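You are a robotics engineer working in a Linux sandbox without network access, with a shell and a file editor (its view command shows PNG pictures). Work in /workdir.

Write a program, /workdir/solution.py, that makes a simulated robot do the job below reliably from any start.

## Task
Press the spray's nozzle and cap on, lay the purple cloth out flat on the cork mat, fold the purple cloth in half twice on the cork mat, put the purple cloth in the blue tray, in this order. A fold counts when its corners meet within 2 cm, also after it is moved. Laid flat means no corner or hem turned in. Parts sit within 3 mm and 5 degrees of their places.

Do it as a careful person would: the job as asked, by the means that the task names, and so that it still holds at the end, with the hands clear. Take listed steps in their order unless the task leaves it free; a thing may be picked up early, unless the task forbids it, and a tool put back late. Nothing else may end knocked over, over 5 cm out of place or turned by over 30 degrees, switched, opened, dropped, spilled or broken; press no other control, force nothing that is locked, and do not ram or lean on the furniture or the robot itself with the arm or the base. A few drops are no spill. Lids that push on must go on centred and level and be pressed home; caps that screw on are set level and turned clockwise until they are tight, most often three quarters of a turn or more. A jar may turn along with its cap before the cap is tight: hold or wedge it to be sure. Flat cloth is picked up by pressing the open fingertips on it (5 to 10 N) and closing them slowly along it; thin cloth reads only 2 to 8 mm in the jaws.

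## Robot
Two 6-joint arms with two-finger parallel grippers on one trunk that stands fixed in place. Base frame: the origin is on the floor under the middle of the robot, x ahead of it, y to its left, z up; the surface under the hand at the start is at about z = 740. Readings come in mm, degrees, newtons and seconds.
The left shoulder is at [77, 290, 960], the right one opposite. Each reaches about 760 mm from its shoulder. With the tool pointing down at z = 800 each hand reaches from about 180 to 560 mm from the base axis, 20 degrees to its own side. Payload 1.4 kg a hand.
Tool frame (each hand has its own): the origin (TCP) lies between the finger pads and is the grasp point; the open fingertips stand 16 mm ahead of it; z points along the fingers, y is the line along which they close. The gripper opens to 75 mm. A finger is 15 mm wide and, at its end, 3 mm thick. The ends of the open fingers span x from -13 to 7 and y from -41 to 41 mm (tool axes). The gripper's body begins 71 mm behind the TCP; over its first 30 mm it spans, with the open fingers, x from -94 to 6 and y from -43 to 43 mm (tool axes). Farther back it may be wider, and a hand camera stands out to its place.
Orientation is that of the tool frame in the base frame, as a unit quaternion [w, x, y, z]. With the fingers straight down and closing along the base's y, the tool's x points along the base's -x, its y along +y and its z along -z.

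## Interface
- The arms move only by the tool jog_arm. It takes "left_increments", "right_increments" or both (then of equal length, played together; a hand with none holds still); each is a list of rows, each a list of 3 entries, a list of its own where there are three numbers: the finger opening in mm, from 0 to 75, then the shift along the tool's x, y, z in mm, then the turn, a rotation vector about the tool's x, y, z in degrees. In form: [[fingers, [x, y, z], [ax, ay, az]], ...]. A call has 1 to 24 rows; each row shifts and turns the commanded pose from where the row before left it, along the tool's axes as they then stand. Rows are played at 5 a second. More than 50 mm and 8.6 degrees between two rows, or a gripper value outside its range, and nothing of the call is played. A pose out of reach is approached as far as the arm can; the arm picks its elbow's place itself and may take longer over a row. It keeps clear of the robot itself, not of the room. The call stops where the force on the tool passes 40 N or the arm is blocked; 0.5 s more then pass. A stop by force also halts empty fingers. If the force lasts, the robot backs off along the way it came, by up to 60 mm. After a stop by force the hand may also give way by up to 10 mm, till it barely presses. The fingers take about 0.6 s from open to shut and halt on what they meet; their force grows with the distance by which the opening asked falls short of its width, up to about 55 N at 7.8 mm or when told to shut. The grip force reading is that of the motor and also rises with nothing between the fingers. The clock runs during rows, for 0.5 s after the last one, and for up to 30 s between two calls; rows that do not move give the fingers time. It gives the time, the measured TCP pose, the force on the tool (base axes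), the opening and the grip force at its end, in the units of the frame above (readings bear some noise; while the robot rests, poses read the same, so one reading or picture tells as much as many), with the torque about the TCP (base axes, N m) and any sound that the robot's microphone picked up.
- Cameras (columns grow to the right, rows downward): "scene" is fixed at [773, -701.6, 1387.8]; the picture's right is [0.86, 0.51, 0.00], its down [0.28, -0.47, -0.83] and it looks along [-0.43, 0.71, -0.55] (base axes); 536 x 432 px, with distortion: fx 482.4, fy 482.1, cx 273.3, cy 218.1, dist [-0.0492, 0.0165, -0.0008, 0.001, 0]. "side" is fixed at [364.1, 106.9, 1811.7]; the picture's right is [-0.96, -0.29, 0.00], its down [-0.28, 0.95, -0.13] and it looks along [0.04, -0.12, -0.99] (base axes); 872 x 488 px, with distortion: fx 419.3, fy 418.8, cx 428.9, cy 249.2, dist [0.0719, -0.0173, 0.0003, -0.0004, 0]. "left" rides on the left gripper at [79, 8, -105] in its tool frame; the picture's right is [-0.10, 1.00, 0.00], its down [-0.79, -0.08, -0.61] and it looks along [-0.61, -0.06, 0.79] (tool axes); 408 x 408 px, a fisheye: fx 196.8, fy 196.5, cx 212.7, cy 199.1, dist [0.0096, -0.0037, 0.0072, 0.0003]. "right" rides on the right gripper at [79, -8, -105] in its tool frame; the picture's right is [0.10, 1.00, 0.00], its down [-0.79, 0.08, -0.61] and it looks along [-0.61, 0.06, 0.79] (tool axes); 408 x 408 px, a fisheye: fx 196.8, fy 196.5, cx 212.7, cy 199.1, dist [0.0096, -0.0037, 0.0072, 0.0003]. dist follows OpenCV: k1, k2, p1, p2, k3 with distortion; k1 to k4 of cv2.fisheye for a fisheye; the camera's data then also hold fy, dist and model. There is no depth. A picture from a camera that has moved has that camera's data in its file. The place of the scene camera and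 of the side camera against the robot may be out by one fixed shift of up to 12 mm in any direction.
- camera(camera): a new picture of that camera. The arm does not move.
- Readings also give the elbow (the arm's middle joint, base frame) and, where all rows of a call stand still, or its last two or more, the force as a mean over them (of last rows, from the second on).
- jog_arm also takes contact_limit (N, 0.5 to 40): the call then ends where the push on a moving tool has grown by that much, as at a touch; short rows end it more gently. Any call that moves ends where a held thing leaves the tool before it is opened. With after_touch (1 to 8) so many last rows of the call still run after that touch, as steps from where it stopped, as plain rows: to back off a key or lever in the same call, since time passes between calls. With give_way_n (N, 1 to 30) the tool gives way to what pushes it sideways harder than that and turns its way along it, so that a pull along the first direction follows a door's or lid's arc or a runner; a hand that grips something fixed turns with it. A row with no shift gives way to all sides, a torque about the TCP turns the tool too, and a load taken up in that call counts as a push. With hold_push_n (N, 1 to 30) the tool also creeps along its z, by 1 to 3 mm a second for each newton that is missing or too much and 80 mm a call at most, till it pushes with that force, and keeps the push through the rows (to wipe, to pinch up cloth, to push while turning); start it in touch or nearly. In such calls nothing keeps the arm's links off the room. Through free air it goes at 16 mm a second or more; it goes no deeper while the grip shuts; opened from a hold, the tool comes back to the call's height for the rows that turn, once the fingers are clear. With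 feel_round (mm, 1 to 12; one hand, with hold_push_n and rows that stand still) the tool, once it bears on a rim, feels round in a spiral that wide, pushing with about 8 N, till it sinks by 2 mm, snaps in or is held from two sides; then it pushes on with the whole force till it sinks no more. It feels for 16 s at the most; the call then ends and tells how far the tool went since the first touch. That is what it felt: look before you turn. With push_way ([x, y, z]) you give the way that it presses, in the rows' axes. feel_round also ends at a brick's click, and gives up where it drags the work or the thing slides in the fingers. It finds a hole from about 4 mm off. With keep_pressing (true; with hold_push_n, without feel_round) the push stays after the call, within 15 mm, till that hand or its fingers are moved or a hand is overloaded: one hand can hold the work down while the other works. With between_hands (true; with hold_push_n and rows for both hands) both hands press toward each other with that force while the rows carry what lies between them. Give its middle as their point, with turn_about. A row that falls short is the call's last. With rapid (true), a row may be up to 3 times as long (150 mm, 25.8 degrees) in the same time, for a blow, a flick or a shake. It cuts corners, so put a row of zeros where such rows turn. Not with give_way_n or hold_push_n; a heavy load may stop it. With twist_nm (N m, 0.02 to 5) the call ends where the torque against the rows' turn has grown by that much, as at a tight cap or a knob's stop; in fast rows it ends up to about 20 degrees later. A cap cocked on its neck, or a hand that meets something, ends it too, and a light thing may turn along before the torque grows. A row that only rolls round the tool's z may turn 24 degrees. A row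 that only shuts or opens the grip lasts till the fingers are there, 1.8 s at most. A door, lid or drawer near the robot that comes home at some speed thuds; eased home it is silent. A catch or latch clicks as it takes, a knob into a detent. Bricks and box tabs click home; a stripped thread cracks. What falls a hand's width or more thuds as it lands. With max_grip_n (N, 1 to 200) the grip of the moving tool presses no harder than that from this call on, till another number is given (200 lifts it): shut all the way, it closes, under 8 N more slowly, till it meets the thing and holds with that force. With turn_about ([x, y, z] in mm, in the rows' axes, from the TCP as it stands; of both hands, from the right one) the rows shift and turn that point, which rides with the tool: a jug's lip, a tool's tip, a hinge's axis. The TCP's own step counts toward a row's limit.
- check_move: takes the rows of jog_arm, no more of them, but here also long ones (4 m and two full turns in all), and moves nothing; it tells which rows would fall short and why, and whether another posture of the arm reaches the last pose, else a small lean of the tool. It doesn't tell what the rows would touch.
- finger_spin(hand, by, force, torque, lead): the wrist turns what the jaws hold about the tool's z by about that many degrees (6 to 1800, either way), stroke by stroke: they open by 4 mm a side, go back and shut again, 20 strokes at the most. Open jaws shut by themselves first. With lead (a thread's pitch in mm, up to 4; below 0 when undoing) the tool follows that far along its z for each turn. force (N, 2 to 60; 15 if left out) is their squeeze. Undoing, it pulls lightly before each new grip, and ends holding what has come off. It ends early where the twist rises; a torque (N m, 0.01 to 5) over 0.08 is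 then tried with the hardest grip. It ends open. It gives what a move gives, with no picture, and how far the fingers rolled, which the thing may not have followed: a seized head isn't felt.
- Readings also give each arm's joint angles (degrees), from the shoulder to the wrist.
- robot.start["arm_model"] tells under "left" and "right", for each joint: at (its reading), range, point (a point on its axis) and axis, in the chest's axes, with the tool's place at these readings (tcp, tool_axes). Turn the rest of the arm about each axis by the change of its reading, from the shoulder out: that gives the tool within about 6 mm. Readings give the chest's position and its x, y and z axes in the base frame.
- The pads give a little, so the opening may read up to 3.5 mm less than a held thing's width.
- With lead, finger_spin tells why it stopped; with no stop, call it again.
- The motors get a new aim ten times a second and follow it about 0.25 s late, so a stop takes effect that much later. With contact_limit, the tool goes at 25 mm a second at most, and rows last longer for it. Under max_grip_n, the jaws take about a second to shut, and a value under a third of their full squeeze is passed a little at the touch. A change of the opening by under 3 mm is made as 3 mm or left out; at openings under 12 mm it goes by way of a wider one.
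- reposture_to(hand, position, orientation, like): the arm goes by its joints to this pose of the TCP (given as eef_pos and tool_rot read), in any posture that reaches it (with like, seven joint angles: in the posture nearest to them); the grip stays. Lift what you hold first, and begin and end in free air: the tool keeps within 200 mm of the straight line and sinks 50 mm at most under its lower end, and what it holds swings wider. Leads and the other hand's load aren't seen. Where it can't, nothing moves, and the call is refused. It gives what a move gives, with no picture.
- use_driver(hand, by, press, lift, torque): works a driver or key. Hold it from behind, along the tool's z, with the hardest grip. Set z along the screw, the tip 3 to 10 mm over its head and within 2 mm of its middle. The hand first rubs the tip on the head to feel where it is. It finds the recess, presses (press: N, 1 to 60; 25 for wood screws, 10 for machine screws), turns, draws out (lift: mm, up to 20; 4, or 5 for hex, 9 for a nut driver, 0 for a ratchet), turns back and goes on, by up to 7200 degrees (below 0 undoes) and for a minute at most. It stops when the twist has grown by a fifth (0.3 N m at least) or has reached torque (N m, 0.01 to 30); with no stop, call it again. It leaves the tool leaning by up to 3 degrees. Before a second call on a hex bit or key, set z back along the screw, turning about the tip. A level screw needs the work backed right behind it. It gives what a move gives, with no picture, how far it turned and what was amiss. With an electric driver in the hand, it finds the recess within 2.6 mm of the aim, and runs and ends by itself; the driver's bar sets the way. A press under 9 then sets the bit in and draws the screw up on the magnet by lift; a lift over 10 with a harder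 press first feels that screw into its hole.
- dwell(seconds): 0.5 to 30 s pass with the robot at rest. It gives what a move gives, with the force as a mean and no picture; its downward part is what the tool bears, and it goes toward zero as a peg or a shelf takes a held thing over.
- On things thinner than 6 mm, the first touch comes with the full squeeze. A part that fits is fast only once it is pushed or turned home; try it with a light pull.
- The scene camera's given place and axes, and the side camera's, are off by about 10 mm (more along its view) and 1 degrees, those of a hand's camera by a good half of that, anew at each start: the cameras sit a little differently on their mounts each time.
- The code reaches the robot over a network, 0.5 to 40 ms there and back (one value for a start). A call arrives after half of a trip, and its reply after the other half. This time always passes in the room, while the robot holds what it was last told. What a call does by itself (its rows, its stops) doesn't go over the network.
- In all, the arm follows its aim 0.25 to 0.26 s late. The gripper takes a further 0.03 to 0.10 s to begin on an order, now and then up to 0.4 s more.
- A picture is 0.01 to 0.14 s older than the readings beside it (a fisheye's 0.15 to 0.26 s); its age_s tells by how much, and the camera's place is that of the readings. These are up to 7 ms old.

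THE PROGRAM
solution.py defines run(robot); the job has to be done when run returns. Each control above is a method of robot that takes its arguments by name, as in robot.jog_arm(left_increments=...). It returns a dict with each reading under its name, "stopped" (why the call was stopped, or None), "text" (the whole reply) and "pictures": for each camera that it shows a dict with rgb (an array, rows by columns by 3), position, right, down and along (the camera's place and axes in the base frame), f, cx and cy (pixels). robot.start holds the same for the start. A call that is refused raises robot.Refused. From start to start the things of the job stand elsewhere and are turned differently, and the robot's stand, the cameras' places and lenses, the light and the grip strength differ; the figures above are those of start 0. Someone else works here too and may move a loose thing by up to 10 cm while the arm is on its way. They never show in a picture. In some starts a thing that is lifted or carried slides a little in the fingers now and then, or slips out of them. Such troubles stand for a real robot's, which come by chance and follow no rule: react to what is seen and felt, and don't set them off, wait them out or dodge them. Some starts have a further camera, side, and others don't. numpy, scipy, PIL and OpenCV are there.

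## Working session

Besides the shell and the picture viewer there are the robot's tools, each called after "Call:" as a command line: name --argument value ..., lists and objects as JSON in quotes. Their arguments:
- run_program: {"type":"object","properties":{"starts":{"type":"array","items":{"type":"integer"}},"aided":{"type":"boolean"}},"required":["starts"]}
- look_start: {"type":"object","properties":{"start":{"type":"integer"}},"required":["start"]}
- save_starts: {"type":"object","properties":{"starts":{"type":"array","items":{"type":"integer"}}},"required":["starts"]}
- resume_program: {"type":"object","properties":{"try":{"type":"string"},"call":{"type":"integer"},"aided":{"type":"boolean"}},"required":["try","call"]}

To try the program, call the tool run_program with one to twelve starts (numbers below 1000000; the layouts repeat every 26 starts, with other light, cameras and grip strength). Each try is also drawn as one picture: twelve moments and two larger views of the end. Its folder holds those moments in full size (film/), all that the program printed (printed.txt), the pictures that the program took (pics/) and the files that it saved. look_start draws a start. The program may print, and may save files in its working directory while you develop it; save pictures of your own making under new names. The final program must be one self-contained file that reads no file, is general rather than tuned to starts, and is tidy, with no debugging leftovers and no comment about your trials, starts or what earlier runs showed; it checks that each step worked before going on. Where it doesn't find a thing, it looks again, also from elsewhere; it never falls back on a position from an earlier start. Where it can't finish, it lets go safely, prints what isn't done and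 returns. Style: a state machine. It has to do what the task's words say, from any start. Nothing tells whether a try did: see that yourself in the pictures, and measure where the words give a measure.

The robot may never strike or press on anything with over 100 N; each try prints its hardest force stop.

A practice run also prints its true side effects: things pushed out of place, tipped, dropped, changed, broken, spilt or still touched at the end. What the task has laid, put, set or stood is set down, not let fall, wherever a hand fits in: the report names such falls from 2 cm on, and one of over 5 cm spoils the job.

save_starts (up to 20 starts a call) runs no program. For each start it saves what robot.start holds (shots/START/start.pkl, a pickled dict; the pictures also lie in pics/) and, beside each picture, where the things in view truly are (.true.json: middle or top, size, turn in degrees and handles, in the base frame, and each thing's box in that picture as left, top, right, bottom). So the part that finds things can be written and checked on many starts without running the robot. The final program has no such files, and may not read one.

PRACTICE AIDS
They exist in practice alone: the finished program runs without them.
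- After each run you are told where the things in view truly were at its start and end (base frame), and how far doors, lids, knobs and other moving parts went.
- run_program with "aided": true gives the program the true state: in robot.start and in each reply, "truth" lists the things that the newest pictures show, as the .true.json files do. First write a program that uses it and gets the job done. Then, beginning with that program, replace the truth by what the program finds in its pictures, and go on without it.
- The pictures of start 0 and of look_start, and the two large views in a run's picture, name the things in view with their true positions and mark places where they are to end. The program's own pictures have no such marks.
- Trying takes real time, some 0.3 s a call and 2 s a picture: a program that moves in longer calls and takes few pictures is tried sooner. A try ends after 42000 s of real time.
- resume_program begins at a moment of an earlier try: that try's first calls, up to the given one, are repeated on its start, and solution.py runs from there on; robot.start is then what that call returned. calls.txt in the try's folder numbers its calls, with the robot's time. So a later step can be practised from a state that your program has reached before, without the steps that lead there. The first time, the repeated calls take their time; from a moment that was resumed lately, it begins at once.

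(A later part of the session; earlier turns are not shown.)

```bash
cd /workdir; cat src/cloth.py; cat src/pile.py
```

```text
# ---------------------------------------------------------------- handling the cloth

SHUT = 1.2


def outline_in(views, plan, z=MAT_Z + 2.0):
    """The outline of the largest patch of cloth that views show, or None."""
    round_brush = cv2.getStructuringElement(cv2.MORPH_ELLIPSE, (9, 9))
    patches = blobs(cv2.morphologyEx(cloth_map(views, plan, z).astype(np.uint8), cv2.MORPH_CLOSE, round_brush), 4000)
    return Outline(patches[0], plan, views) if patches else None


def survey(rig, aside=0.0):
    """The cloth's outline, seen from above by both hands' cameras, which follow it if it lies off the mat's middle."""
    centre = rig.mat.centre
    plan = TopMap(centre - [260.0, 400.0, 0.0], centre + [340.0, 520.0, 0.0])
    for otherwise in (150.0, -70.0, 0.0):
        poses = {arm: (vec(min(centre[0] - 90.0, 410.0), centre[1] + arm.kin.sign * 150.0 + aside, 1010.0),
                       tool_axes(aside / 6.0 - arm.kin.sign * 25.0, 22.0)) for arm in rig.arms}
        glide(rig, poses, {arm: [OPEN] for arm in rig.arms})
        found = outline_in([arm.look() for arm in rig.arms], plan)
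        better = otherwise if found is None else np.clip(found.centre[1] - centre[1], -70.0, 150.0)
        if found is not None and abs(better - aside) < 120.0:
            return found
        aside = better
    raise Failed("the cloth is not to be seen")


def pinch_postures(spots):
    """Postures for the hands at spots, and their cost. A spot is a point for the fingertips and a direction for the jaws."""
    costs = {arm: 0.3 * np.abs(wrap(2.0 * (YAWS + 90.0 - heading(jaws)))) / 2.0 + 0.15 * np.abs(wrap(YAWS - outward(arm, tip)))
             + 0.7 * np.abs(TILTS - 10.0) + np.maximum(TILTS - 30.0, 0.0) + 1000.0 * (arm.rig.tray.beside(tip) < 30.0)
             for arm, (tip, jaws) in spots.items()}
    return best_postures({arm: spot[0] for arm, spot in spots.items()}, dict.fromkeys(spots, POSTURES), costs, (0.0, 70.0))


def hover(rig, seen, tips, postures):
    """Bring the hands over spots of the cloth and check that it still lies as it was seen. Returns the hands' views."""
    goals = {arm: tip_pose(tips[arm] + UP * 115.0, postures[arm]) if arm in tips else home(arm)
             for arm in rig.arms if arm not in holding(rig)}
    glide(rig, goals)
    rig.play({arm: path(arm.aimed, tip_pose(tips[arm] + UP * 70.0, postures[arm])) for arm in tips})
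    views = {}
    for arm, tip in tips.items():
        if norm(tip_of(arm.pose) - tip - UP * 70.0) > 25.0:
            raise Failed(f"the {arm.side} hand did not get over the cloth")
        view = views[arm] = arm.look()
        view.origin, view.axes = arm.model.camera(arm.q)
        near = (norm(seen.plan.xy - tip[:2]) < 70.0) & (ndimage.distance_transform_edt(seen.mask) > 8.0)
        missing = np.mean(seen.plan.of(view, bare(view.image), MAT_Z + 2.0)[near] > 0.5)
        log('   hover', arm.side, yt(postures[arm]), round(float(missing), 2))
        if missing > 0.15:
            raise Failed("the cloth is not where it was seen")
    return views


def slip_row(stopped):
    """The row in which a call ended because cloth slid off a pad, or 0. While the jaws close, that does no harm."""
    match = re.search(r"row (\d+).*left the tool", stopped or "")
    return int(match[1]) if match else 0


def stroke(rig, shifts, openings, push):
    """Hand by hand, press the fingertips down and move the fingers from one opening to another while the hand shifts."""
    for arm, shift in shifts.items():
        shares = np.r_[np.zeros(9), np.linspace(0.0, 1.0, 8), 1.0]
        while len(shares) > 1:
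            point, axes = arm.aimed
            poses = [(point + shift * (share - shares[0]), axes) if share > last else None for last, share in zip(shares, shares[1:])]
            stopped = arm.play(poses, np.interp(shares[1:], (0.0, 1.0), openings),
                               hold_push_n=push, push_way=(arm.axes.T @ -UP).tolist(), max_grip_n=200.0)
            shares = shares[slip_row(stopped) or len(shares):]


def lower(rig, tips, postures, opening, height=12.0, rounds=1):
    """Bring the open fingertips to a height over spots, placed so that they land on them under a push."""
    goals = {arm: tip_pose(tips[arm] - 7.0 * at_height(postures[arm][:, 2], 0.0) + UP * height, postures[arm]) for arm in tips}
    rig.play({arm: path(arm.aimed, goals[arm], 15.0) + [None] for arm in tips}, dict.fromkeys(tips, [opening]))
    for _ in range(rounds):
        settle(rig, goals)


def pinch(rig, tips, postures, opening, shifts=None):
    """Pinch the cloth up at spots. A hand that gets nothing tries once more, pressing harder."""
    lower(rig, tips, postures, opening)
    stroke(rig, shifts or dict.fromkeys(tips, np.zeros(3)), (opening, SHUT), 7.0)
    log('   pinch', [(arm.side[0], (tip_of(arm.pose) - tips[arm]).round(1).tolist(), arm.width, arm.force[2]) for arm in tips])
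    for arm in set(tips) - set(holding(rig)):
        rise(rig, [arm], UP * 12.0)
        lower(rig, {arm: at_height(tip_of(arm.pose), MAT_Z)}, postures, opening)
        stroke(rig, {arm: np.zeros(3)}, (opening, SHUT), 10.0)
        log('   repinch', arm.side, arm.width)
    check_grip(rig, list(tips), opening)


def check_grip(rig, arms, opening):
    if set(holding(rig)) != set(arms):
        release(rig, arms, opening)
        raise Failed("the fingers did not get the cloth")


def settle(rig, goals):
    """Work off what the soft joints have left of a move."""
    fixes = {arm: (arm.aimed[0] + 0.85 * (point - arm.point), from_rotvec(0.7 * to_rotvec(axes @ arm.axes.T)) @ arm.aimed[1])
             for arm, (point, axes) in goals.items()}
    rig.play({arm: [fix, None] for arm, fix in fixes.items()})


def rise(rig, arms, by=UP * 70.0):
    rig.play({arm: path(arm.pose, (arm.point + by, arm.axes), 12.0) for arm in arms})


def release(rig, arms, opening=40.0):
    rig.play(dict.fromkeys(arms, [None] * 4), dict.fromkeys(arms, np.linspace(SHUT, opening, 5)[1:]))
    rise(rig, arms)


def holding(rig):
    return [arm for arm in rig.arms if arm.grip == SHUT and 0.9 < arm.width < 14.0]


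def waypoints(stages, step=60.0):
    """Points at most a step apart on the straight ways between stages, without the first."""
    points = []
    for a, b in zip(stages, stages[1:]):
        count = int(np.ceil(max(np.abs(b - a).max(), 1.0) / step))
        points += [a + (b - a) * k / count for k in range(1, count + 1)]
    return points


def carry(rig, ways, wishes, step=22.0):
    """Lead the cloth along ways, and check that it stays in the hands."""
    poses, cost = plan_carry({arm: arm.aimed for arm in ways}, ways, wishes, step)
    if cost > 1000.0:
        raise Failed("the hands cannot follow the way that the cloth has to go")
    stopped = rig.play(poses)
    if stopped or set(holding(rig)) != set(ways):
        raise Failed(f"the cloth was not carried all the way ({stopped or 'it left the fingers'})")


def work_place(rig):
    """Where the flat cloth's middle is to lie: all on the mat, as handy as may be, and with room between it and the bottle."""
    x, y, _ = rig.posts["bottle"][0]
    beside = min(abs(x - strip_edge(rig) + 14.0), abs(x - rig.mat.centre[0] + 110.0))
    least = y + 128.0 + np.sqrt(max(145.0 ** 2 - beside ** 2, 95.0 ** 2))
    return rig.mat.centre + np.clip(vec(450.0, max(least, 2.0), MAT_Z) - rig.mat.centre, [-16.0, 0.0, 0.0], [16.0, 25.0, 0.0])


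def strip_edge(rig):
    """How far ahead the once folded cloth's loose edges are to lie."""
    return max(rig.mat.centre[0] - 30.0, 430.0)


def drape(rig, arm):
    """Let the cloth hang from one hand and draw it across the mat, so that its lowest corner trails."""
    tip, side = tip_of(arm.aimed), arm.kin.sign
    middle = vec(min(rig.mat.centre[0], 470.0), *rig.mat.centre[1:])
    aside = 290.0 if arm is rig.left else min(rig.posts["bottle"][0][1] + 170.0 - middle[1], -60.0)
    way = waypoints([tip, at_height(tip, max(tip[2], MAT_Z + 120.0)), middle + vec(0.0, aside, 340.0),
                     middle + vec(0.0, side * -50.0, 40.0), middle + vec(0.0, side * -130.0, 16.0)])
    carry(rig, {arm: way}, {arm: [tool_axes(side * -45.0, 15.0)] * len(way)}, 26.0)
    release(rig, [arm])


def fetch(rig, seen, corners, depth=24.0):
    """Take the first of some corners that a hand reaches well, and drape the cloth from it."""
    options = []
    for rank, corner in enumerate(corners):
        tip = corner.point + unit(corner.inward + unit(seen.centre - corner.point)) * depth
        for arm in rig.arms:
            postures, cost = pinch_postures({arm: (tip, np.cross(UP, corner.inward))})
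            options.append((cost + 40.0 * rank + 60.0 * (arm is rig.right), arm, tip, postures))
    cost, arm, tip, postures = min(options, key=lambda option: option[0])
    if cost > 1000.0:
        raise Failed("the cloth is out of reach")
    hover(rig, seen, {arm: tip}, postures)
    pinch(rig, {arm: tip}, postures, 52.0)
    drape(rig, arm)


class Span:
    """Both hands holding the cloth. A stage is the middle between them, their line's turn from the y axis and their distance."""

    def __init__(self, rig):
        self.rig = rig
        self.first = self.stage()
        self.axes = {arm: rot(2, -self.first[3]) @ arm.axes for arm in rig.arms}

    def stage(self):
        left, right = (tip_of(arm.aimed) for arm in self.rig.arms)
        return np.r_[(left + right) / 2.0, wrap(heading(left - right) - 90.0), norm((left - right)[:2])]

    def go(self, stages, step=22.0, lean=0.0):
        """Go through stages, leaning the hands about their line by the end."""
        scale = vec(1.0, 1.0, 1.0, 3.0, 1.0)
        way = [stage / scale for stage in waypoints([stage * scale for stage in [self.stage()] + stages])]
        leans = np.linspace(0.0, lean, len(way) + 1)[1:]
        ways = {arm: [w[:3] + arm.kin.sign * w[4] / 2.0 * along(90.0 + w[3]) for w in way] for arm in self.axes}
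        wishes = {arm: [rot(2, w[3]) @ rot(1, -more) @ axes for w, more in zip(way, leans)] for arm, axes in self.axes.items()}
        carry(self.rig, ways, wishes, step)

    def tension(self):
        left, right = self.rig.arms
        return float((right.force - left.force) @ unit(left.point - right.point)) / 2.0

    def stretch(self, most):
        """Draw the hands apart till the cloth is taut. Returns their distance."""
        stage, slack = self.stage(), None
        for _ in range(20):
            if stage[4] > most:
                break
            step = 4.0 if slack is not None and self.tension() > slack + 1.0 else 8.0
            out = along(90.0 + stage[3]) * step / 2.0
            self.rig.play({arm: [(arm.aimed[0] + arm.kin.sign * out, arm.aimed[1]), None, None] for arm in self.axes}, exact=True)
            if len(holding(self.rig)) < 2:
                raise Failed("the cloth left the fingers")
            stage = self.stage()
            slack = min(self.tension(), 1.5) if slack is None else slack
            if self.tension() > slack + 2.5:
                break
        log('   tension', round(self.tension(), 1), round(norm(tip_of(self.rig.left.pose) - tip_of(self.rig.right.pose))), round(stage[4]))
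        return stage[4] + PAR['ease']


def hem_cost(seen, first, second):
    """How little the outline from one corner to another looks like a whole hem with clean corners."""
    chord = second.point - first.point
    stretch = seen.stretch(first.index, first.index + (second.index - first.index) % len(seen.points))
    bend = np.abs(np.cross(stretch - first.point, unit(chord))[:, 2]).max()
    length = 0.5 * max(SIDE - 6.0 - norm(chord), 0.0) + 1.5 * max(norm(chord) - SIDE - 6.0, 0.0)
    return length + 0.6 * bend + sum(0.3 * max(90.0 - c.angle, 0.0) + 0.6 * max(c.angle - 92.0, 0.0) for c in (first, second))


def grip_spot(corner, depth):
    return corner.point + corner.inward * depth, np.cross(UP, corner.inward)


def edge_holds(rig, ends, turn, toward):
    """Holds at two corners: on the edge between them if the cloth is to be laid toward the robot, else on the edges beside it."""
    holds = {}
    for arm, corner in zip(rig.arms, ends):
        side, other = sorted(corner.sides, key=lambda side: side @ along(turn + 90.0) * arm.kin.sign, reverse=not toward)
        inset = 14.0 + PAR['depth0'] * np.tan(np.radians(np.clip(90.0 - corner.angle, 0.0, 35.0)))
        holds[arm] = Hold(corner.point, unit(other - (other @ side) * side), side, PAR['depth0'], inset, turn)
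    return holds


def choose_grips(rig, seen, corners, last, depth, by_edges):
    """The two corners to spread the cloth from, other than those held last: spots, postures and, if edges can be raked, holds."""
    pairs = [(hem_cost(seen, a, b) + PAR['again'] * all(any(norm((c.point - p)[:2]) < 65.0 for p in last) for c in (a, b)), a, b)
             for a in corners for b in corners if norm(a.point - b.point) > 150.0]
    options = []
    for unlike, *pair in sorted(pairs, key=lambda pair: pair[0])[:5]:
        for ends in (pair, pair[::-1]):
            turn = wrap(heading(ends[0].point - ends[1].point) - 90.0)
            if abs(turn) > 115.0:
                continue
            toward = (seen.centre - ends[0].point) @ along(turn) > 0.0
            spots = {arm: grip_spot(corner, depth) for arm, corner in zip(rig.arms, ends)}
            ways = [({arm: spot[0] for arm, spot in spots.items()}, *pinch_postures(spots), None)]
            if by_edges:
                holds = edge_holds(rig, ends, turn, toward)
                ways.append((*rake_postures(holds), holds))
            for tips, postures, cost, holds in ways:
                if cost < 1000.0:
                    pinched = (12.0 + 25.0 * (seen.area > 0.8)) * by_edges + 6.0 * toward
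                    options.append((unlike + 0.06 * cost + 0.1 * abs(turn) + pinched * (holds is None), unlike, tips, postures, holds))
    return min(options, key=lambda option: option[0])[1:] if options else None


def spread(rig, seen):
    """Hang the cloth taut between both hands and lay it on the mat, the held edge leading.

    Returns the way along x that it was laid, and whether the jaws could be levelled at the end."""
    def stage(x, z):
        return vec(x, place[1], MAT_Z + z, 0.0, width)

    span, place = Span(rig), work_place(rig)
    first = span.first
    way = -np.sign((seen.centre - first[:3]) @ along(first[3]))
    end = place[0] + way * 112.0
    start = np.clip(end - way * 390.0, 240.0, 710.0)
    width = first[4]
    span.go([first + vec(0.0, 0.0, 110.0, 0.0, 0.0), stage(np.clip(first[0], 380.0, 500.0), 320.0)], 30.0)
    width = span.stretch(330.0)
    span.go([stage(start, 315.0)], 30.0)
    spy('hang')
    level = max(abs(end - start) - 275.0, 71.0)
    span.go([stage(start + way * 70.0, 240.0), stage(start + way * level, 240.0)] + [stage(end - way * back, z) for back, z in PAR['prof']])
    tips = {arm: tip_of(arm.aimed) for arm in rig.arms}
    costs = {arm: angle_between(POSTURES, span.axes[arm]) + angle_between(POSTURES, arm.axes)
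             + strain(arm, *tip_pose(tip, halfway(POSTURES, arm.axes)), spare=-5.0) for arm, tip in tips.items()}
    postures, cost = best_postures(tips, dict.fromkeys(tips, POSTURES), costs)
    log('   laid', way, first[3], first[4], width, [(yt(span.axes[a]), ytl(a.axes), yt(postures[a])) for a in tips], round(cost))
    if cost < 1000.0:
        rig.play({arm: path(arm.aimed, tip_pose(tip, postures[arm])) for arm, tip in tips.items()})
    spy('laid')
    return way, cost < 1000.0


def spread_by_edges(rig, seen, holds):
    """Spread the cloth from two raked corners. Returns where they end."""
    take(rig, seen, holds)
    signs = {arm: -np.sign(arm.axes[:, 1] @ hold.way) for arm, hold in holds.items()}
    spread(rig, seen)
    ends = [tip_of(arm.pose) for arm in holds]
    let_fall(rig, {arm: unit(at_height(arm.axes[:, 1], 0.0)) * sign for arm, sign in signs.items()}, *PAR['fall0'])
    return ends


def spread_by_pinches(rig, seen, tips, postures, opening):
    """Spread the cloth from two pinched corners, and smooth the pinches out. Returns where they end."""
    def gathered(axes, line):
        return 0.5 * opening * abs(axes[:, 1] @ line) * line

    hover(rig, seen, tips, postures)
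    line = unit(tips[rig.left] - tips[rig.right])
    pinch(rig, tips, postures, opening, {arm: -arm.kin.sign * gathered(postures[arm], line) - UP for arm in tips})
    way, level = spread(rig, seen)
    if not level:
        release(rig, rig.arms)
        return []
    stroke(rig, {arm: arm.kin.sign * gathered(arm.axes, along(90.0)) + way * gathered(arm.axes, along(0.0)) for arm in tips}, (SHUT, opening), 4.0)
    ends = [tip_of(arm.pose) for arm in tips]
    rise(rig, rig.arms)
    return ends


# ---------------------------------------------------------------- judging a fold

def line_filters(across=1.2, length=4.0):
    """Filters that answer to thin dark lines of every direction."""
    x, y = np.mgrid[-10:11, -10:11]
    filters = []
    for cos, sin, _ in along(np.arange(0.0, 180.0, 15.0)):
        a, b = (x * cos + y * sin) / across, (y * cos - x * sin) / length
        bell = np.exp(-(a ** 2 + b ** 2) / 2.0)
        kernel = (a ** 2 - np.average(a ** 2, weights=bell)) * bell
        filters.append(kernel / kernel[kernel > 0.0].sum())
    return filters


def layer_edges(view, grid):
    """On a grid of 1 mm: where a view shows cloth, and how plainly it shows the dark line that the edge of a layer makes."""
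    cloth = ndimage.binary_opening(view.sample(purple(view.image), grid) > 0.5)
    inner = ndimage.binary_erosion(cloth, iterations=2, border_value=1)
    shade = np.log(view.sample(view.image.sum(-1), grid) + 0.05)
    shade = shade[tuple(ndimage.distance_transform_edt(~inner, return_distances=False, return_indices=True))]
    answers = np.array([cv2.filter2D(shade, -1, kernel) for kernel in line_filters()])
    grain = 1.48 * np.median(np.abs(answers[:, inner])) if inner.any() else 0.0
    return cloth, inner * answers.max(0) / np.hypot(PAR['k'] * grain, PAR['floor'])


class Pile:
    """Corners that lie on each other, as a close view shows them: the outline's outermost points and the top layer's corner."""

    def __init__(self, view, hold, z):
        steps = np.arange(-35.0, 110.0)
        self.cloth, self.edges = layer_edges(view, hold.grid(steps, steps, z))
        patches = blobs(self.cloth, 3000)
        if not patches:
            raise Failed("the cloth's corners are not to be seen")
        cells = np.argwhere(patches[0])
        tip = cells[cells.sum(1).argmin()]
        cells = cells[norm(cells - tip) < PAR['near']]
        self.points = [cells[(cells @ way[:2]).argmin()] for way in along(np.array(PAR['fan']))]
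        seed = np.min(self.points, axis=0) + PAR['seed']
        ways = -along(np.arange(5.0, 86.0, 2.0))[:, :2]
        rays = seed + ways[:, None] * np.arange(0.0, 80.0, 0.5)[:, None]
        stops = ndimage.map_coordinates(np.maximum(self.edges, 2.0 * ~patches[0]), np.moveaxis(rays, -1, 0), order=1, cval=2.0) > 1.0
        self.rim = seed + ways * 0.5 * ndimage.median_filter(stops.argmax(1), 7, mode="nearest")[:, None]
        depth = self.rim.sum(1)
        self.points.append(self.rim[depth < depth.min() + 2.0].mean(0))
        self.points = np.array(self.points)
        self.spread = norm(self.points[:, None] - self.points).max()
```

```bash
cd /workdir; cat src/exp_base.py src/exp_job.py src/exp_fold3.py src/exp_fold4.py; cat src/clothsee.py
```

```text
import random
def tc(): return np.array([world(c) for c in T('cloth')['own_corners']])
def yt(A): return int(heading(-A[:,0])),int(round(np.degrees(np.arcsin(-A[2,0]))))
def spy(tag):
    if MATTRUE[0] is None or not globals().get('SPY'): return
    W[0].rig.look('scene').tag=tag; log('   spy',tag,[(int(norm(tc()-tip_of(a.pose)).argmin()),ints(min(tc()-tip_of(a.pose),key=norm)),a.width) for a in W[0].rig.arms],ints(tc()))
LAST={}
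import random
def LEAN():
    LAST['lean']=random.choice(globals().get('LEANS',[0.,25.])); return LAST['lean']
def before():
    if MATTRUE[0] is not None: LAST['before']=tc()
def px(plan,p): return tuple(np.int32(np.array(plan.xy.shape[:2])-1-(np.asarray(p)[:2]-plan.low))[::-1].tolist())
def save_top():
    im=LAST['im']; plan=LAST['plan']; c=LAST['c']
    u,v=px(plan,c); u=int(np.clip(u,240,im.shape[1]-240)); v=int(np.clip(v,220,im.shape[0]-220))
    out=im[v-220:v+220,u-240:u+240].copy()
    cv2.putText(out,LAST['text'],(5,432),0,.7,(0,255,255),2); cv2.imwrite(LAST['file'],out)
def mark(tips,unlike,holds=None):
    for p in tips.values(): cv2.circle(LAST['im'],px(LAST['plan'],p),9,(0,255,0),2)
    LAST['text']+=f' u{unlike:.0f}'+' R'*bool(holds); save_top()
    if MATTRUE[0] is not None: log('   choose'+'R'*bool(holds),round(unlike),[(int(norm(tc()-p).argmin()),int(norm(tc()-p).min())) for p in tips.values()])
def show(o,q,tag):
    plan=o.plan; view=o.views[0]
    im=np.clip(plan.of(view,view.image,745)[::-1,::-1,::-1]*190,0,255).astype(np.uint8).copy()
    for p in o.points[::4]: cv2.circle(im,px(plan,p),0,(0,255,255),-1)
    for k in o.corners: cv2.putText(im,str(int(k.angle)),px(plan,k.point-k.inward*16),0,.55,(255,255,255),1)
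    text=f'{tag} a{o.area:.2f}'
    log('   QUAD',tag,'area',round(o.area,3),'sides',q.sides,'gaps',q.gaps,'wob',round(q.wobble,1))
    if MATTRUE[0] is not None:
        C=tc(); t=T('cloth'); text+=f" o{t['lies_open']}"
        for i,p in enumerate(C):
            cv2.circle(im,px(plan,p),4,(0,0,255),-1);cv2.putText(im,f'{i}:{int(p[2]-743)}',px(plan,p+[-16,0,0]),0,.55,(0,0,255),1)
        log('   TRUE',tag,t['lies_open'],'top',t['top_z'],'sides',norm(C-np.roll(C,-1,0)).round(),'z',(C[:,2]-743).round())
        if tag=='fold1' and 'before' in LAST:
            B=LAST['before']; far=np.argsort(-B[:,0]); prs=[(i,min(far[2:],key=lambda j:abs(B[j,1]-B[i,1]))) for i in sorted(far[:2],key=lambda i:-B[i,1])]
            LAST['m1']=max(norm(C[i]-C[j]) for i,j in prs); LAST['prs']=prs; log('   MISS1',ints(prs),[ints(C[i]-C[j]) for i,j in prs])
            text+=' m'+str([int(norm(C[i]-C[j])) for i,j in prs])
        if tag in('fold2','tray') and 'prs' in LAST:
            (a,b),(c,d)=LAST['prs']; m=int(norm(C[:,None]-C).max())
            log('   MISS2',tag,'max',m,'first',[ints(C[i]-C[j]) for i,j in LAST['prs']],'second',[ints(C[i]-C[j]) for i,j in ((c,a),(d,b))])
            text+=f' m{m}'; LAST['m2']=m
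    LAST.update(im=im,plan=plan,text=text,c=o.centre,file=f'top_{NCALL[0]:04d}.png'); save_top()
    for v in o.views: v.tag='survey_'+tag
    closeups(q,tag)
PAR=dict(want1=0.,want2=0.,g3=0.,short=170.,long=30.,quarter=180.,skew=0.,taut=0,ease=-3.)
PROFS=dict(old=[(35.,30.),(0.,14.)],high=[(24.,75.),(7.,32.),(0.,12.)])
BASE=dict(jaws='t',jw=.3,depth=26.,open=44.,prof=PROFS['high'],ease=-3.)
PAR.update(BASE)
def draw(what,good=True):
    c=random.choice; v={}
    if not globals().get('DRAW'): return
    if what=='spread':
        PAR.update(BASE)
        if good:
            v=dict(c([dict(jaws='t',depth=26.,open=44.),dict(jaws='t',depth=20.,open=36.),dict(jaws='y',depth=24.,open=38.,jw=1.),dict(jaws='r',depth=26.,open=40.,jw=1.)]),p=c(['old','high','high']),ease=c([-8.,-3.]))
            PAR['prof']=PROFS[v['p']]
    if what=='fold1': v=dict(taut=c([0,-3.]),ease=-3.,want1=c([0.,4.]))
    if what=='fold2': v=dict(skew=c([0.,8.,16.]),want2=4.)
    PAR.update(v); log('DRAW',what,v)
def ints(a): return str(np.round(a).astype(int).tolist()).replace(' ','')
def truehalves(arm,way):
    if MATTRUE[0] is None: return ''
    d=tc()-tip_of(arm.pose); return ints(d@way)+ints(d@np.cross(way,UP))
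def rel(tag,arms,way,wish):
    if MATTRUE[0] is None or not globals().get('SPY'): return
    v=W[0].rig.look('scene'); v.tag=tag; d=tc()-at_height(np.mean([tip_of(a.pose) for a in arms],0),743)
    log('   ',tag,int(angle_between(arms[0].axes,wish)),'along',ints(d@way),'out',ints(d@np.cross(way,UP)),'z',ints(d[:,2]),'w',[a.width for a in arms])
def closeup(arm,point,yaw,tag):
    pts=at_height(point,787.)+45*np.stack([np.cos(np.radians(YAWS)),np.sin(np.radians(YAWS)),0*YAWS],-1)
    cost=np.abs(wrap(YAWS-yaw))+2*np.abs(TILTS-20)+strain(arm,pts,POSTURES,(0.,60.)); k=cost.argmin()
    if cost[k]>1000: return log('   no closeup')
    other=[a for a in arm.rig.arms if a is not arm][0]
    glide(arm.rig,{arm:(pts[k]+UP*70,POSTURES[k]),other:home(other)}); arm.move(pts[k],POSTURES[k]); v=arm.look(); v.tag='close_'+tag; arm.shift(UP*70)
def closeups(q,tag):
    rig=W[0].rig
    if not globals().get('CLOSE'): return
    if tag=='fold1' and q.sides.min()<175:
        closeup(rig.left,q.corners[(q.corners@vec(1,1,0)).argmax()],-120,tag); closeup(rig.right,q.corners[(q.corners@vec(1,-1,0)).argmax()],120,tag)
    if tag=='fold2' and q.sides.max()<190:
        closeup(rig.right,q.corners[(q.corners@vec(1,-1,0)).argmax()],120,tag)
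def next_variant():
    for i,v in enumerate(globals().get('VARIANTS',[])):
        try: os.mkdir(f'/tmp/var_{TAG}_{i}')
        except FileExistsError: continue
        PAR.update(v); log('VARIANT',v); return
def tag(v,t): v.tag=t
def tw(n): return world(T(n)['centre'])
def st(tag,*names):
    if MATTRUE[0] is None: return
    log('   ',tag,[(n,tw(n).round(1).tolist(),T(n).get('yaw'),T(n).get('tilt')) for n in names if any(n in k for k in W[0].truth)])
def misalign(arm,held,bottle):
    if MATTRUE[0] is None: return
    believed=arm.point+arm.axes@held.centre-bottle.centre; true=tw(held.name)-tw('bottle')+UP*13.5
    e=true-believed; a=unit(np.cross(arm.axes[:,1],UP))
    log('   MISALIGN ahead',round(e@a,1),'side',round(e@arm.axes[:,1],1),'z',round(e[2],1),yt(arm.axes))
def print(*a): log('PRINT',*a)
def experiment(w,rig,extra):
    G=globals()
    if rig is None: job=Job(w); w.rig=job.rig; name='calibrate'
    else: job,name=extra
    name=(rig and G.get('FORCE')) or name
    state=getattr(job,name); next_variant()
    if rig is not None and getattr(job,'bottle',None) is None and not job.loose: job.bottle=Bottle(tw('bottle')-UP*13.5)
    if not hasattr(job.rig,'tray'): job.rig.tray=None
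    if rig is not None: job.recheck=job.look_at_cloth if job.rig.tray else job.locate_tray
    for a in job.rig.arms: a.__dict__.setdefault('empty',SHUT)
    if G.get('SHUTS') and rig is None:
        for i in range(99):
            try: os.mkdir(f'/tmp/var_{TAG}_s{i}'); G['SHUT']=SHUTS[i%len(SHUTS)]; log('SHUT',SHUT); break
            except FileExistsError: pass
    if not hasattr(job,'seen'):
        job.seen=survey(job.rig) if not job.loose and name not in('look_at_cloth','fold_second') else None
    now=lambda: getattr(job.rig,'reply',{'t':0})['t']
    try:
        while state and state.__name__ not in STOP and now()<G.get('TMAX',400):
            log('STATE',state.__name__,now())
            try: state=state()
            except (Failed,w.Refused) as e:
                log('FAILED',e); state=None if G.get('NOREC') else job.recover
            if state and state.__name__=='find_parts' and G.get('NOSPRAY'):
                job.loose=[]; job.bottle=Bottle(tw('bottle')-UP*13.5); state=job.locate_tray
            if state and state.__name__=='finish' and G.get('LOOP'): log('DONE',now()); job.visits={}; state=job.start_over('again',job.open_square)
            if state and G.get('LOOP') and MATTRUE[0] is not None:
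                if state.__name__=='take_end' and LAST.get('m1',0)>G.get('M1',24): state=job.start_over('miss1',job.open_strip)
                if state.__name__=='stow_cloth' and LAST.get('m2',0)>G.get('M2',36): state=job.start_over('miss2',job.open_square)
            if state and state.__name__ in CHECK: checkpoint(state.__name__,(job,state.__name__))
    except GiveUp as e: job.stand_down(e)
    log('END',now(),job.visits)

def at_corner(hold, e=None):
    if MATTRUE[0] is None: return ''
    C = tc(); e = hold.corner if e is None else e
    d = np.column_stack([(C - e) @ hold.way, (C - e) @ hold.side, C[:, 2] - e[2]]); return ' '.join(f'{i}:{ints(d[i])}' for i in range(4) if norm(d[i]) < 80)
def ytl(A):
    L=np.degrees(np.arcsin(A[2,1])); return yt(A)+(int(round(L)),)
def lying(tag, holds, pic=True):
    if MATTRUE[0] is None: return log('   ',tag,*[ytl(a.axes) for a in holds])
    W[0].rig.look('scene').tag = tag
    for a in holds:
        if pic and globals().get('HANDS'): a.glimpse().tag = tag
    log('   ', tag, *[f'{a.side[0]} w{a.width} {ytl(a.axes)} ' + at_corner(h) for a, h in holds.items()])
def held(tag, holds):
    if MATTRUE[0] is None: return log('   ',tag,*[ytl(a.axes) for a in holds],round(gap(*[balls(a,*a.pose) for a in W[0].rig.arms])) if W[0] else '')
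    W[0].rig.look('scene').tag = tag
    log('   ', tag, *[f'{a.side[0]} w{a.width} {ytl(a.axes)} ' + at_corner(h, tip_of(a.pose)) for a, h in holds.items()])
def both(tag, arm, hold, goal, wish):
    miss=int(angle_between(arm.axes,wish))
    if MATTRUE[0] is None: return log('   ',tag,ytl(arm.axes),miss)
    W[0].rig.look('scene').tag = tag
    log('   ', tag, f'w{arm.width}', miss, at_corner(hold, tip_of(arm.pose)), '|', at_corner(goal))

def draw(what,*a):
    if not globals().get('DRAW'): return
    v={k:random.choice(o) for k,o in DRAW.get(what,{}).items()}
    if v: PAR.update(v); log('DRAW',what,v)
PAR.update(dips=(1.3,2.4),pushes=(7.,10.),far=430.,overs=(6.,-4.),in3=26.,g3=40.,lean3=0.,fall3=(20.,0.),h3=[22,26,32,42,52,58,58,58],prof3=((110.,58.),(58.,50.),(22.,30.),(0.,14.)),hx=11.,lean1=15.,pre=20.,depth1=21.,depth2=20.,fall2=(20.,30.),
  arc2=[[(20,65,.98,-5,5,-5),(45,90,.98,-20,10,-10)],[(70,75,.98,-35,15,-15),(90,58,.98,-45,20,-15)],[(110,50,.98,-45,25,-15)],[(130,46,.98,-35,30,-15)],[(150,42,.98,-22,35,-15)],[(168,32,.99,-8,40,-15),(180,14,1.,0,40,-15)]])
def stack(tag,arm):
    if MATTRUE[0] is None: return log('   ',tag,ytl(arm.axes))
    W[0].rig.look('scene').tag=tag; C=tc(); (a,b),(c,d)=LAST['prs']; C=C[[a,b,d,c]]
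    log('   ',tag,f'w{arm.width}',ytl(arm.axes),'grip',ints(C[3]-tip_of(arm.pose)),'DAB-C',*[ints(p-C[3]) for p in C[:3]],'max',int(norm(C[:,None]-C).max()))

PAR.update(how3='stroke',more2=2.,fine=(20.,36.),overs=(6.,2.))
def closeups(q,tag):
    rig=W[0].rig
    if not globals().get('CLOSE') or tag=='look': return
    todo=[]
    if tag=='fold1' and q.sides.min()<175: todo=[(vec(1,1,0),45.,55.),(vec(1,-1,0),-45.,55.)]
    if tag in('fold2','tray') and q.sides.max()<200: todo=[(vec(1,-1,0),b,e) for b,e in ((-45.,45.),(-100.,45.),(-70.,75.))]
    for d,b,e in todo:
        p=q.corners[(q.corners@d).argmax()]
        try: v=eye_on(rig,p-10*d,b,e)
        except Failed as x: v=None
        if v is None: log('   no closeup',b,e); continue
        v.tag='close_'+tag; v.mount=(q.corners,p); w=v.origin-p; log('   closeup',tag,int(heading(w)),int(np.degrees(np.arcsin(unit(w)[2]))),int(norm(w)))
    if todo:
        glide(rig,{a:home(a) for a in rig.arms}); v=rig.look('scene'); v.tag='far_'+tag; v.mount=(q.corners,p)
PAR.update(lean2=40.,sink1=6.)
def arcs(a,b,c): return [[(20,65,a,-5,5,-5),(45,90,a,-20,10,-10)],[(70,75,b,-35,15,-15),(90,58,b,-45,20,-15)],[(110,50,c,-45,25,-15)],[(130,46,c,-35,30,-15)],[(150,42,.98,-22,35,-15)],[(168,32,.99,-8,40,-15),(180,14,1.,0,40,-15)]]
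PAR.update(dips=(1.3,1.6),pushes=(7.,20.),leads=(2.,3.),slack=(0.,8.,16.),arc2=arcs(.9,.92,.95))
PAR.update(fall1=(22.,(9.,5.),24.),fall2=(18.,(11.,8.),28.),fall3=(20.,(0.,5.)))
PAR.update(rakefrom=0.,depth0=21.,again=60.,fall0=(22.,(9.,5.),20.),out2=5.,overs=(6.,4.))
def eye_on(rig, point, bearing, elevation, distance=170.0):
    """A view of a point from as near as a hand's camera gets to a bearing and an elevation, or None."""
    options = []
    for arm in rig.arms:
        mount = arm.model.camera_mount()[0]
        for turn, more, farther in ((0, 0, 0), (-15, 0, 0), (15, 0, 0), (0, 15, 0), (0, 0, 60), (-30, 0, 40), (30, 0, 40), (0, 15, 90)):
            way = along(bearing + turn) * np.cos(np.radians(elevation + more)) + UP * np.sin(np.radians(elevation + more))
            points, sight = point + way * (distance + farther) - POSTURES @ mount, -way @ POSTURES
            cost = strain(arm, points, POSTURES, (0.0, -30.0)) + abs(turn) + more + 0.3 * farther + 0.1 * np.abs(TILTS - 20.0)
            cost += 40.0 * np.abs(sight[:, 1]) + 1000.0 * ((sight[:, 0] < -0.45) | (sight[:, 0] > 0.2) | (sight[:, 2] < 0.7))
            options.append((cost.min(), arm, points[cost.argmin()], POSTURES[cost.argmin()]))
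    cost, arm, *pose = min(options, key=lambda option: option[0])
    if cost > 1000.0:
        return None
    glide(rig, {each: pose if each is arm else home(each) for each in rig.arms}, {arm: [OPEN]})
    return arm.look()

def stack(tag,arm,wish=None):
    miss='' if wish is None else int(angle_between(arm.axes,wish))
    if MATTRUE[0] is None: return log('   ',tag,ytl(arm.axes),miss)
    W[0].rig.look('scene').tag=tag; C=tc(); (a,b),(c,d)=LAST['prs']; C=C[[a,b,d,c]]
    R=rot(2,-45.-heading(C.mean(0)-tw('cloth')))
    log('   ',tag,f'w{arm.width}',ytl(arm.axes),miss,'turn',int(heading(C.mean(0)-tw('cloth'))+45),'DAB-C',*[ints(R@(p-C[3])) for p in C[:3]],'max',int(norm(C[:,None]-C).max()))
PAR.update(lead3=3.,fall3=(16.,(0.,5.)))

LYAW,LTILT=(g.ravel() for g in np.meshgrid(np.arange(-30.,31.,10.),np.arange(50.,76.,5.)))
def low_plan(rig, point, bearings, height=27.):
    options=[]
    for arm in rig.arms:
        if arm in holding(rig): continue
        mount=arm.model.camera_mount()[0]
        for bearing in bearings:
            for turn in (0,-12,12,-24,24):
                for distance,more in ((95.,0.),(130.,0.),(170.,8.),(210.,20.)):
                    axes=tool_axes(bearing+turn+LYAW,LTILT)
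                    points=at_height(point,MAT_Z+height+more)-along(bearing+turn)*distance-axes@mount
                    cost=strain(arm,points,axes,(0.,60.,120.))+2*abs(turn)+0.3*distance+0.3*np.abs(LYAW)+1000.*(points[:,2]-lowest_tip(axes)<MAT_Z+32.)
                    options.append((cost.min(),arm,points[cost.argmin()],axes[cost.argmin()],bearing+turn,distance))
    return min(options,key=lambda o:o[0])
def low_view(rig, point, bearings):
    cost,arm,p,A,b,d=low_plan(rig,point,bearings)
    log('   low',ints(bearings),round(cost),arm.side,yt(A),b,d)
    if cost>1000: return None
    glide(rig,{each:(p+UP*120.,A) if each is arm else home(each) for each in rig.arms if each not in holding(rig)},{arm:[OPEN]})
    arm.move(p+UP*12.,A,20.); settle(rig,{arm:(p,A)})
    v=arm.glimpse(); arm.move(p+UP*120.,A)
    return v
PAR.update(out1=8.,dip2=1.6,inset2=20.,overs=(2.5,8.),out2=1.)
def closeups(q,tag):
    if not globals().get('CLOSE') or tag!='fold2' or q.sides.max()>200: return
    p=q.corners[(q.corners@vec(1,-1,0)).argmax()]
    try: v=low_view(W[0].rig,p,(45.,))
    except Failed as x: v=None
    if v is not None: v.tag='low'; v.mount=(q.corners,p)
CORNER=[(-230,-215,24),(-150,-146,52),(-70,-70,52),(22,22,40),(12,80,30)]
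ASIDE=[(-190,-260,24),(-60,-190,44),(0,-110,54),(12,-20,48),(10,80,30)]
PAR.update(track=CORNER,yaws=((-150.,20.,70.),(-60.,-20.,0.)),parts=(-130.,-10.),depth4=24.,less=(-8.,4.,16.,28.))
def nip(tag,arm,way):
    if MATTRUE[0] is None: return log('   ',tag,arm.width)
    W[0].rig.look('scene').tag=tag; C=tc(); (a,b),(c,d)=LAST['prs']; C=C[[a,b,d,c]]
    if globals().get('HANDS'): arm.glimpse().tag=tag
    log('   ',tag,f'w{arm.width}',round(arm.force[2]),'DABC',*[ints(rot(2,-heading(way))@(p-at_height(tip_of(arm.pose),743))) for p in C],'max',int(norm(C[:,None]-C).max()),int(norm((C[:,None]-C)[...,:2]).max()))
PAR.update(out1=(3.,7.),overs=(14.,16.),tilt5=10.,past=6.,push5=3.,yaws=((-200.,-20.,70.),(-60.,-22.,0.)),track=[(-230,-215,24),(-150,-146,52),(-70,-70,52),(24,22,40),(22,78,30)])
ARC=dict(slow=arcs(.9,.92,.95),fast=[sum(arcs(.9,.92,.95)[:5],[]),arcs(.9,.92,.95)[5]])
def draw(what,*a):
    if not globals().get('DRAW'): return
    v={k:random.choice(o) for k,o in DRAW.get(what,{}).items()}
    if v: PAR.update(v); log('DRAW',what,v)
    if 'arc' in v: PAR['arc2']=ARC[v['arc']]
TRACK=dict(kink=[(-230,-215,24),(-150,-146,52),(-70,-70,52),(24,22,40),(22,78,30)],line=[(-185,-228,26),(-128,-140,52),(-60,-38,52),(-10,35,42),(22,78,30)])
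PAR.update(out1=(-4.,14.),overs=(7.,4.),depth2=22.,inset2=18.,arc2=ARC['fast'],track=TRACK['line'])
_draw=draw
def draw(what,*a):
    _draw(what)
    if what=='stow' and 'tr' in PAR: PAR['track']=TRACK[PAR['tr']]
    if 'sw1' in PAR: PAR['fall1']=(22.,(9.,5.),PAR['sw1'])
    if 'sw2' in PAR: PAR['fall2']=(18.,(11.,8.),PAR['sw2'])

ARC1=dict(high=([(.04,35.),(.22,70.),(.46,112.),(.66,92.)],[(.8,60.),(.92,28.)]),low=([(.04,35.),(.2,64.),(.38,78.),(.54,64.)],[(.7,30.),(.8,14.)]))
PAR.update(arc1=ARC1['low'],hx=12.,h2=15.,half=(146.,146.),early2=0.,fall0=(22.,(9.,5.),(20.,20.)),fall1=(22.,(9.,5.),8.),fall2=(18.,(12.,8.),-2.),
  arc2=[(20,65,.9,-5,5,-5),(45,90,.9,-20,10,-10),(70,75,.92,-35,15,-15),(90,58,.92,-45,20,-15),(110,50,.95,-45,25,-15),(130,46,.95,-35,30,-15),(150,42,.98,-22,35,-15),(168,32,.99,-8,40,-15),(180,17,1.,0,40,-15)])
def draw(what,*a):
    _draw(what)
    if 'a1' in PAR: PAR['arc1']=ARC1[PAR['a1']]
PAR.update(out1=(1.,1.),arc1=ARC1['high'],fall0=(22.,(9.,5.),20.),two=1.95,push6=5.)
SWING=[(20,65,.9,-5,5,-5),(45,90,.9,-20,10,-10),(70,75,.92,-35,15,-15),(90,58,.92,-45,20,-15),(110,50,.95,-45,25,-15),(130,46,.95,-35,30,-15),(150,42,.98,-22,35,-15)]
REL1=dict(low=dict(back1=1.,down1=[(.76,68.,0.),(.9,34.,15.),(1.,11.,15.)],fall1=(22.,(9.,5.),24.)),
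          high=dict(back1=8.,down1=[(.78,68.,10.),(.9,46.,25.),(1.,28.,25.)],fall1=(22.,(9.,5.),0.)))
REL2=dict(low=dict(back2=6.,arc2=SWING+[(168,32,.99,-8,40,-15),(180,15,1.,0,40,-15)],fall2=(18.,(12.,8.),26.)),
          high=dict(back2=8.,arc2=SWING+[(168,38,.99,-8,40,-15),(180,32,1.,0,40,-15)],fall2=(18.,(12.,8.),0.)))
PAR.update(REL1['low']); PAR.update(REL2['low'])
def draw(what,*a):
    _draw(what)
    if 'r1' in PAR: PAR.update(REL1[PAR['r1']])
    if 'r2' in PAR: PAR.update(REL2[PAR['r2']])
def peer_at(q,tag,ds,sights=((0.,55.),)):
    rig=W[0].rig
    for d in ds:
        p=q.corners[(q.corners@d).argmax()]
        for turn,e in sights:
            try: v=eye_on(rig,p-10*d,heading(d)+turn,e,160.)
            except Failed as x: v=None
            if v is None: log('   no closeup',e); continue
            v.tag='close_'+tag; v.mount=(q.corners,p); w=v.origin-p; log('   closeup',tag,int(heading(w)),int(np.degrees(np.arcsin(unit(w)[2]))),int(norm(w)))
def closeups(q,tag):
    if not globals().get('CLOSE') or tag=='look': return
    rig=W[0].rig
    if tag=='fold1' and q.sides.min()<175: peer_at(q,tag,[vec(1,1,0),vec(1,-1,0)])
    if tag=='fold2' and q.sides.max()<200: peer_at(q,tag,[vec(1,-1,0)],((0.,55.),(0.,85.),(180.,55.)))
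PAR.update(wipe=(10.,72.),push6=8.,lead6=-1.,pin1=(7.,24.),pin2=(9.,24.),out2=3.,depth2=20.,short=190,quarter=220,long=60)
def pile(tag):
    if MATTRUE[0] is None: return
    W[0].rig.look('scene').tag=tag; C=tc(); (a,b),(c,d)=LAST['prs']; C=C[[a,b,d,c]]; two=norm(C[0]-C[3])<150
    log('    PILE',tag,'top',int(T('cloth')['top_z']-743),*(['DAB-C',*[ints(p-C[3]) for p in C[:3]],'C',ints(C[3]),'max',int(norm(C[:,None]-C).max())] if two else ['A-D',ints(C[1]-C[0]),'B-C',ints(C[2]-C[3]),'DC',ints(C[0]),ints(C[3])]))
PAR.update(dip6=-4.,wipe=(16.,72.),lead6=0.,push6=6.)


# ---------------------------------------------------------------- seeing the cloth

SIDE = 297.0


def purple(image):
    """How purple each pixel is, from 0 to 1."""
    red, green, blue = np.moveaxis(image / (image.sum(-1, keepdims=True) + 0.08), -1, 0)
    return np.clip(np.minimum((red + blue) / 2.0 - green, 3.0 * (np.minimum(red, blue) - green)) / 0.075, 0.0, 1.0)


def bare(image):
    """How surely each pixel shows the bench, the mat or the tray, from 0 to 1."""
    return (1.0 - purple(image)) * ((image.max(-1) > 0.55) | (image[..., 0] > 1.5 * image[..., 2] + 0.05))


class TopMap:
    """A plan of the bench at 1 mm a cell; rows run along x and columns along y."""

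    def __init__(self, low, high):
        self.low = np.asarray(low, float)[:2]
        x, y = np.meshgrid(np.arange(low[0], high[0]), np.arange(low[1], high[1]), indexing="ij")
        self.xy = np.stack([x, y], -1)

    def of(self, view, image, z):
        return view.sample(image, np.dstack([self.xy, np.full(self.xy.shape[:2], z)]))


def cloth_map(views, plan, z=MAT_Z + 2.0):
    """Cells that some view shows purple and none shows as bare bench, mat or tray."""
    cloth, ground = (np.max([plan.of(view, kind(view.image), z) for view in views], axis=0) for kind in (purple, bare))
    return (cloth > 0.5) & (ground < 0.5)


class Outline:
    """The cloth's outline on the bench, as points 1 mm apart, with its convex corners."""

    def __init__(self, mask, plan, views):
        self.mask, self.plan, self.views = mask, plan, views
        contour = max(cv2.findContours(mask.astype(np.uint8), cv2.RETR_EXTERNAL, cv2.CHAIN_APPROX_NONE)[0], key=len)
        points = ndimage.gaussian_filter1d(contour[:, 0, ::-1] + plan.low, 1.5, axis=0, mode="wrap")
        points = np.vstack([points, points[:1]])
        length = np.concatenate([[0.0], np.cumsum(norm(np.diff(points, axis=0)))])
        steps = np.arange(0.0, length[-1], 1.0)
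        self.points = np.column_stack([np.interp(steps, length, column) for column in points.T] + [0 * steps + MAT_Z])
        self.area = cv2.contourArea(contour) / SIDE ** 2
        self.centre = at_height(plan.xy[mask].mean(0), MAT_Z)
        if self.turning(20).sum() < 0:
            self.points = self.points[::-1]
        turning = self.turning(22)
        peaks = (turning == ndimage.maximum_filter1d(turning, 41, mode="wrap")) & (turning > 28.0)
        self.corners = [Corner(self, index) for index in np.flatnonzero(peaks)]

    def turning(self, reach):
        ahead = np.roll(self.points, -reach, 0) - self.points
        return wrap(heading(ahead) - heading(np.roll(ahead, reach, 0)))

    def stretch(self, first, last):
        return self.points[np.arange(first, last) % len(self.points)]


class Corner:
    """A convex corner of the outline: its point, its inner angle and the direction into the cloth."""

    def __init__(self, outline, index):
        self.index = index
        self.point = outline.points[index]
        back, ahead = outline.stretch(index - 40, index - 8)[::-1], outline.stretch(index + 8, index + 40)
        self.sides = [unit(side[16:].mean(0) - side[:16].mean(0)) for side in (back, ahead)]
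        self.angle = np.degrees(np.arccos(np.clip(self.sides[0] @ self.sides[1], -1.0, 1.0)))
        self.inward = unit(unit(back.mean(0) - self.point) + unit(ahead.mean(0) - self.point))


class Quad:
    """Four straight lines fitted to an outline. The corners run anticlockwise."""

    def __init__(self, outline):
        points = outline.points
        box = np.pad(cv2.boxPoints(cv2.minAreaRect(points[:, :2].astype(np.float32))), [(0, 0), (0, 1)], constant_values=MAT_Z)
        corners = box[np.argsort(heading(box - box.mean(0)))].astype(float)
        for _ in range(4):
            ways = np.roll(corners, -1, 0) - corners
            share = ((points[:, None] - corners) * ways).sum(-1) / norm(ways) ** 2
            off = np.cross(points[:, None] - corners, unit(ways))[..., 2]
            lines = []
            for k in range(4):
                near = (np.abs(off).argmin(1) == k) & (np.abs(share[:, k] - 0.5) < 0.42)
                slope, shift = np.polyfit(share[near, k], off[near, k], 1) if near.sum() > 20 else (0.0, 0.0)
                out = np.cross(unit(ways[k]), UP)
                lines.append((corners[k] + shift * out, ways[k] + slope * out))
            corners = np.array([p + u * np.cross(q - p, v)[2] / np.cross(u, v)[2] for (p, u), (q, v) in zip(lines[-1:] + lines, lines)])
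        self.corners, self.centre = corners, corners.mean(0)
        self.ways = np.roll(corners, -1, 0) - corners
        self.sides = norm(self.ways)
        self.gaps = norm(points[:, None] - corners).min(0)
        self.wobble = np.abs(off).min(1).max()


class Tray:
    """The blue tray: a square with a low rim."""

    HALF, FLOOR, RIM = 108.0, 744.0, 770.0

    def __init__(self, centre, yaw):
        self.centre, self.axes = at_height(centre, self.FLOOR), rot(2, yaw)

    @classmethod
    def find(cls, views, mat):
        """The tray, if the views together show all of it."""
        plan = TopMap(mat.centre - [250.0, 100.0, 0.0], mat.centre + [480.0, 620.0, 0.0])
        mask = np.zeros(plan.xy.shape[:2], bool)
        for view in views:
            red, green, blue = np.moveaxis(view.image / (view.image.sum(-1, keepdims=True) + 0.1), -1, 0)
            shown = ((green - red > 0.05) & (blue - green > 0.06)).astype(np.float32)
            mask |= (plan.of(view, shown, cls.FLOOR) > 0.5) & (plan.of(view, shown, cls.RIM) > 0.5)
        patches = blobs(mask, 5000)
        if not patches:
            return None
        centre, sides, yaw = cv2.minAreaRect(plan.xy[patches[0]].astype(np.float32))
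        log('   tray', np.array(centre) - mat.centre[:2], np.array(sides), yaw)
        return cls(centre, (yaw + 45.0) % 90.0 - 45.0) if np.abs(np.array(sides) - 2.0 * cls.HALF).max() < 22.0 else None

    def local(self, points):
        return ((points - self.centre) @ self.axes)[..., :2]

    def beside(self, points):
        """How far points lie from the rim, seen from above."""
        return np.abs(np.abs(self.local(points)).max(-1) - self.HALF)
```

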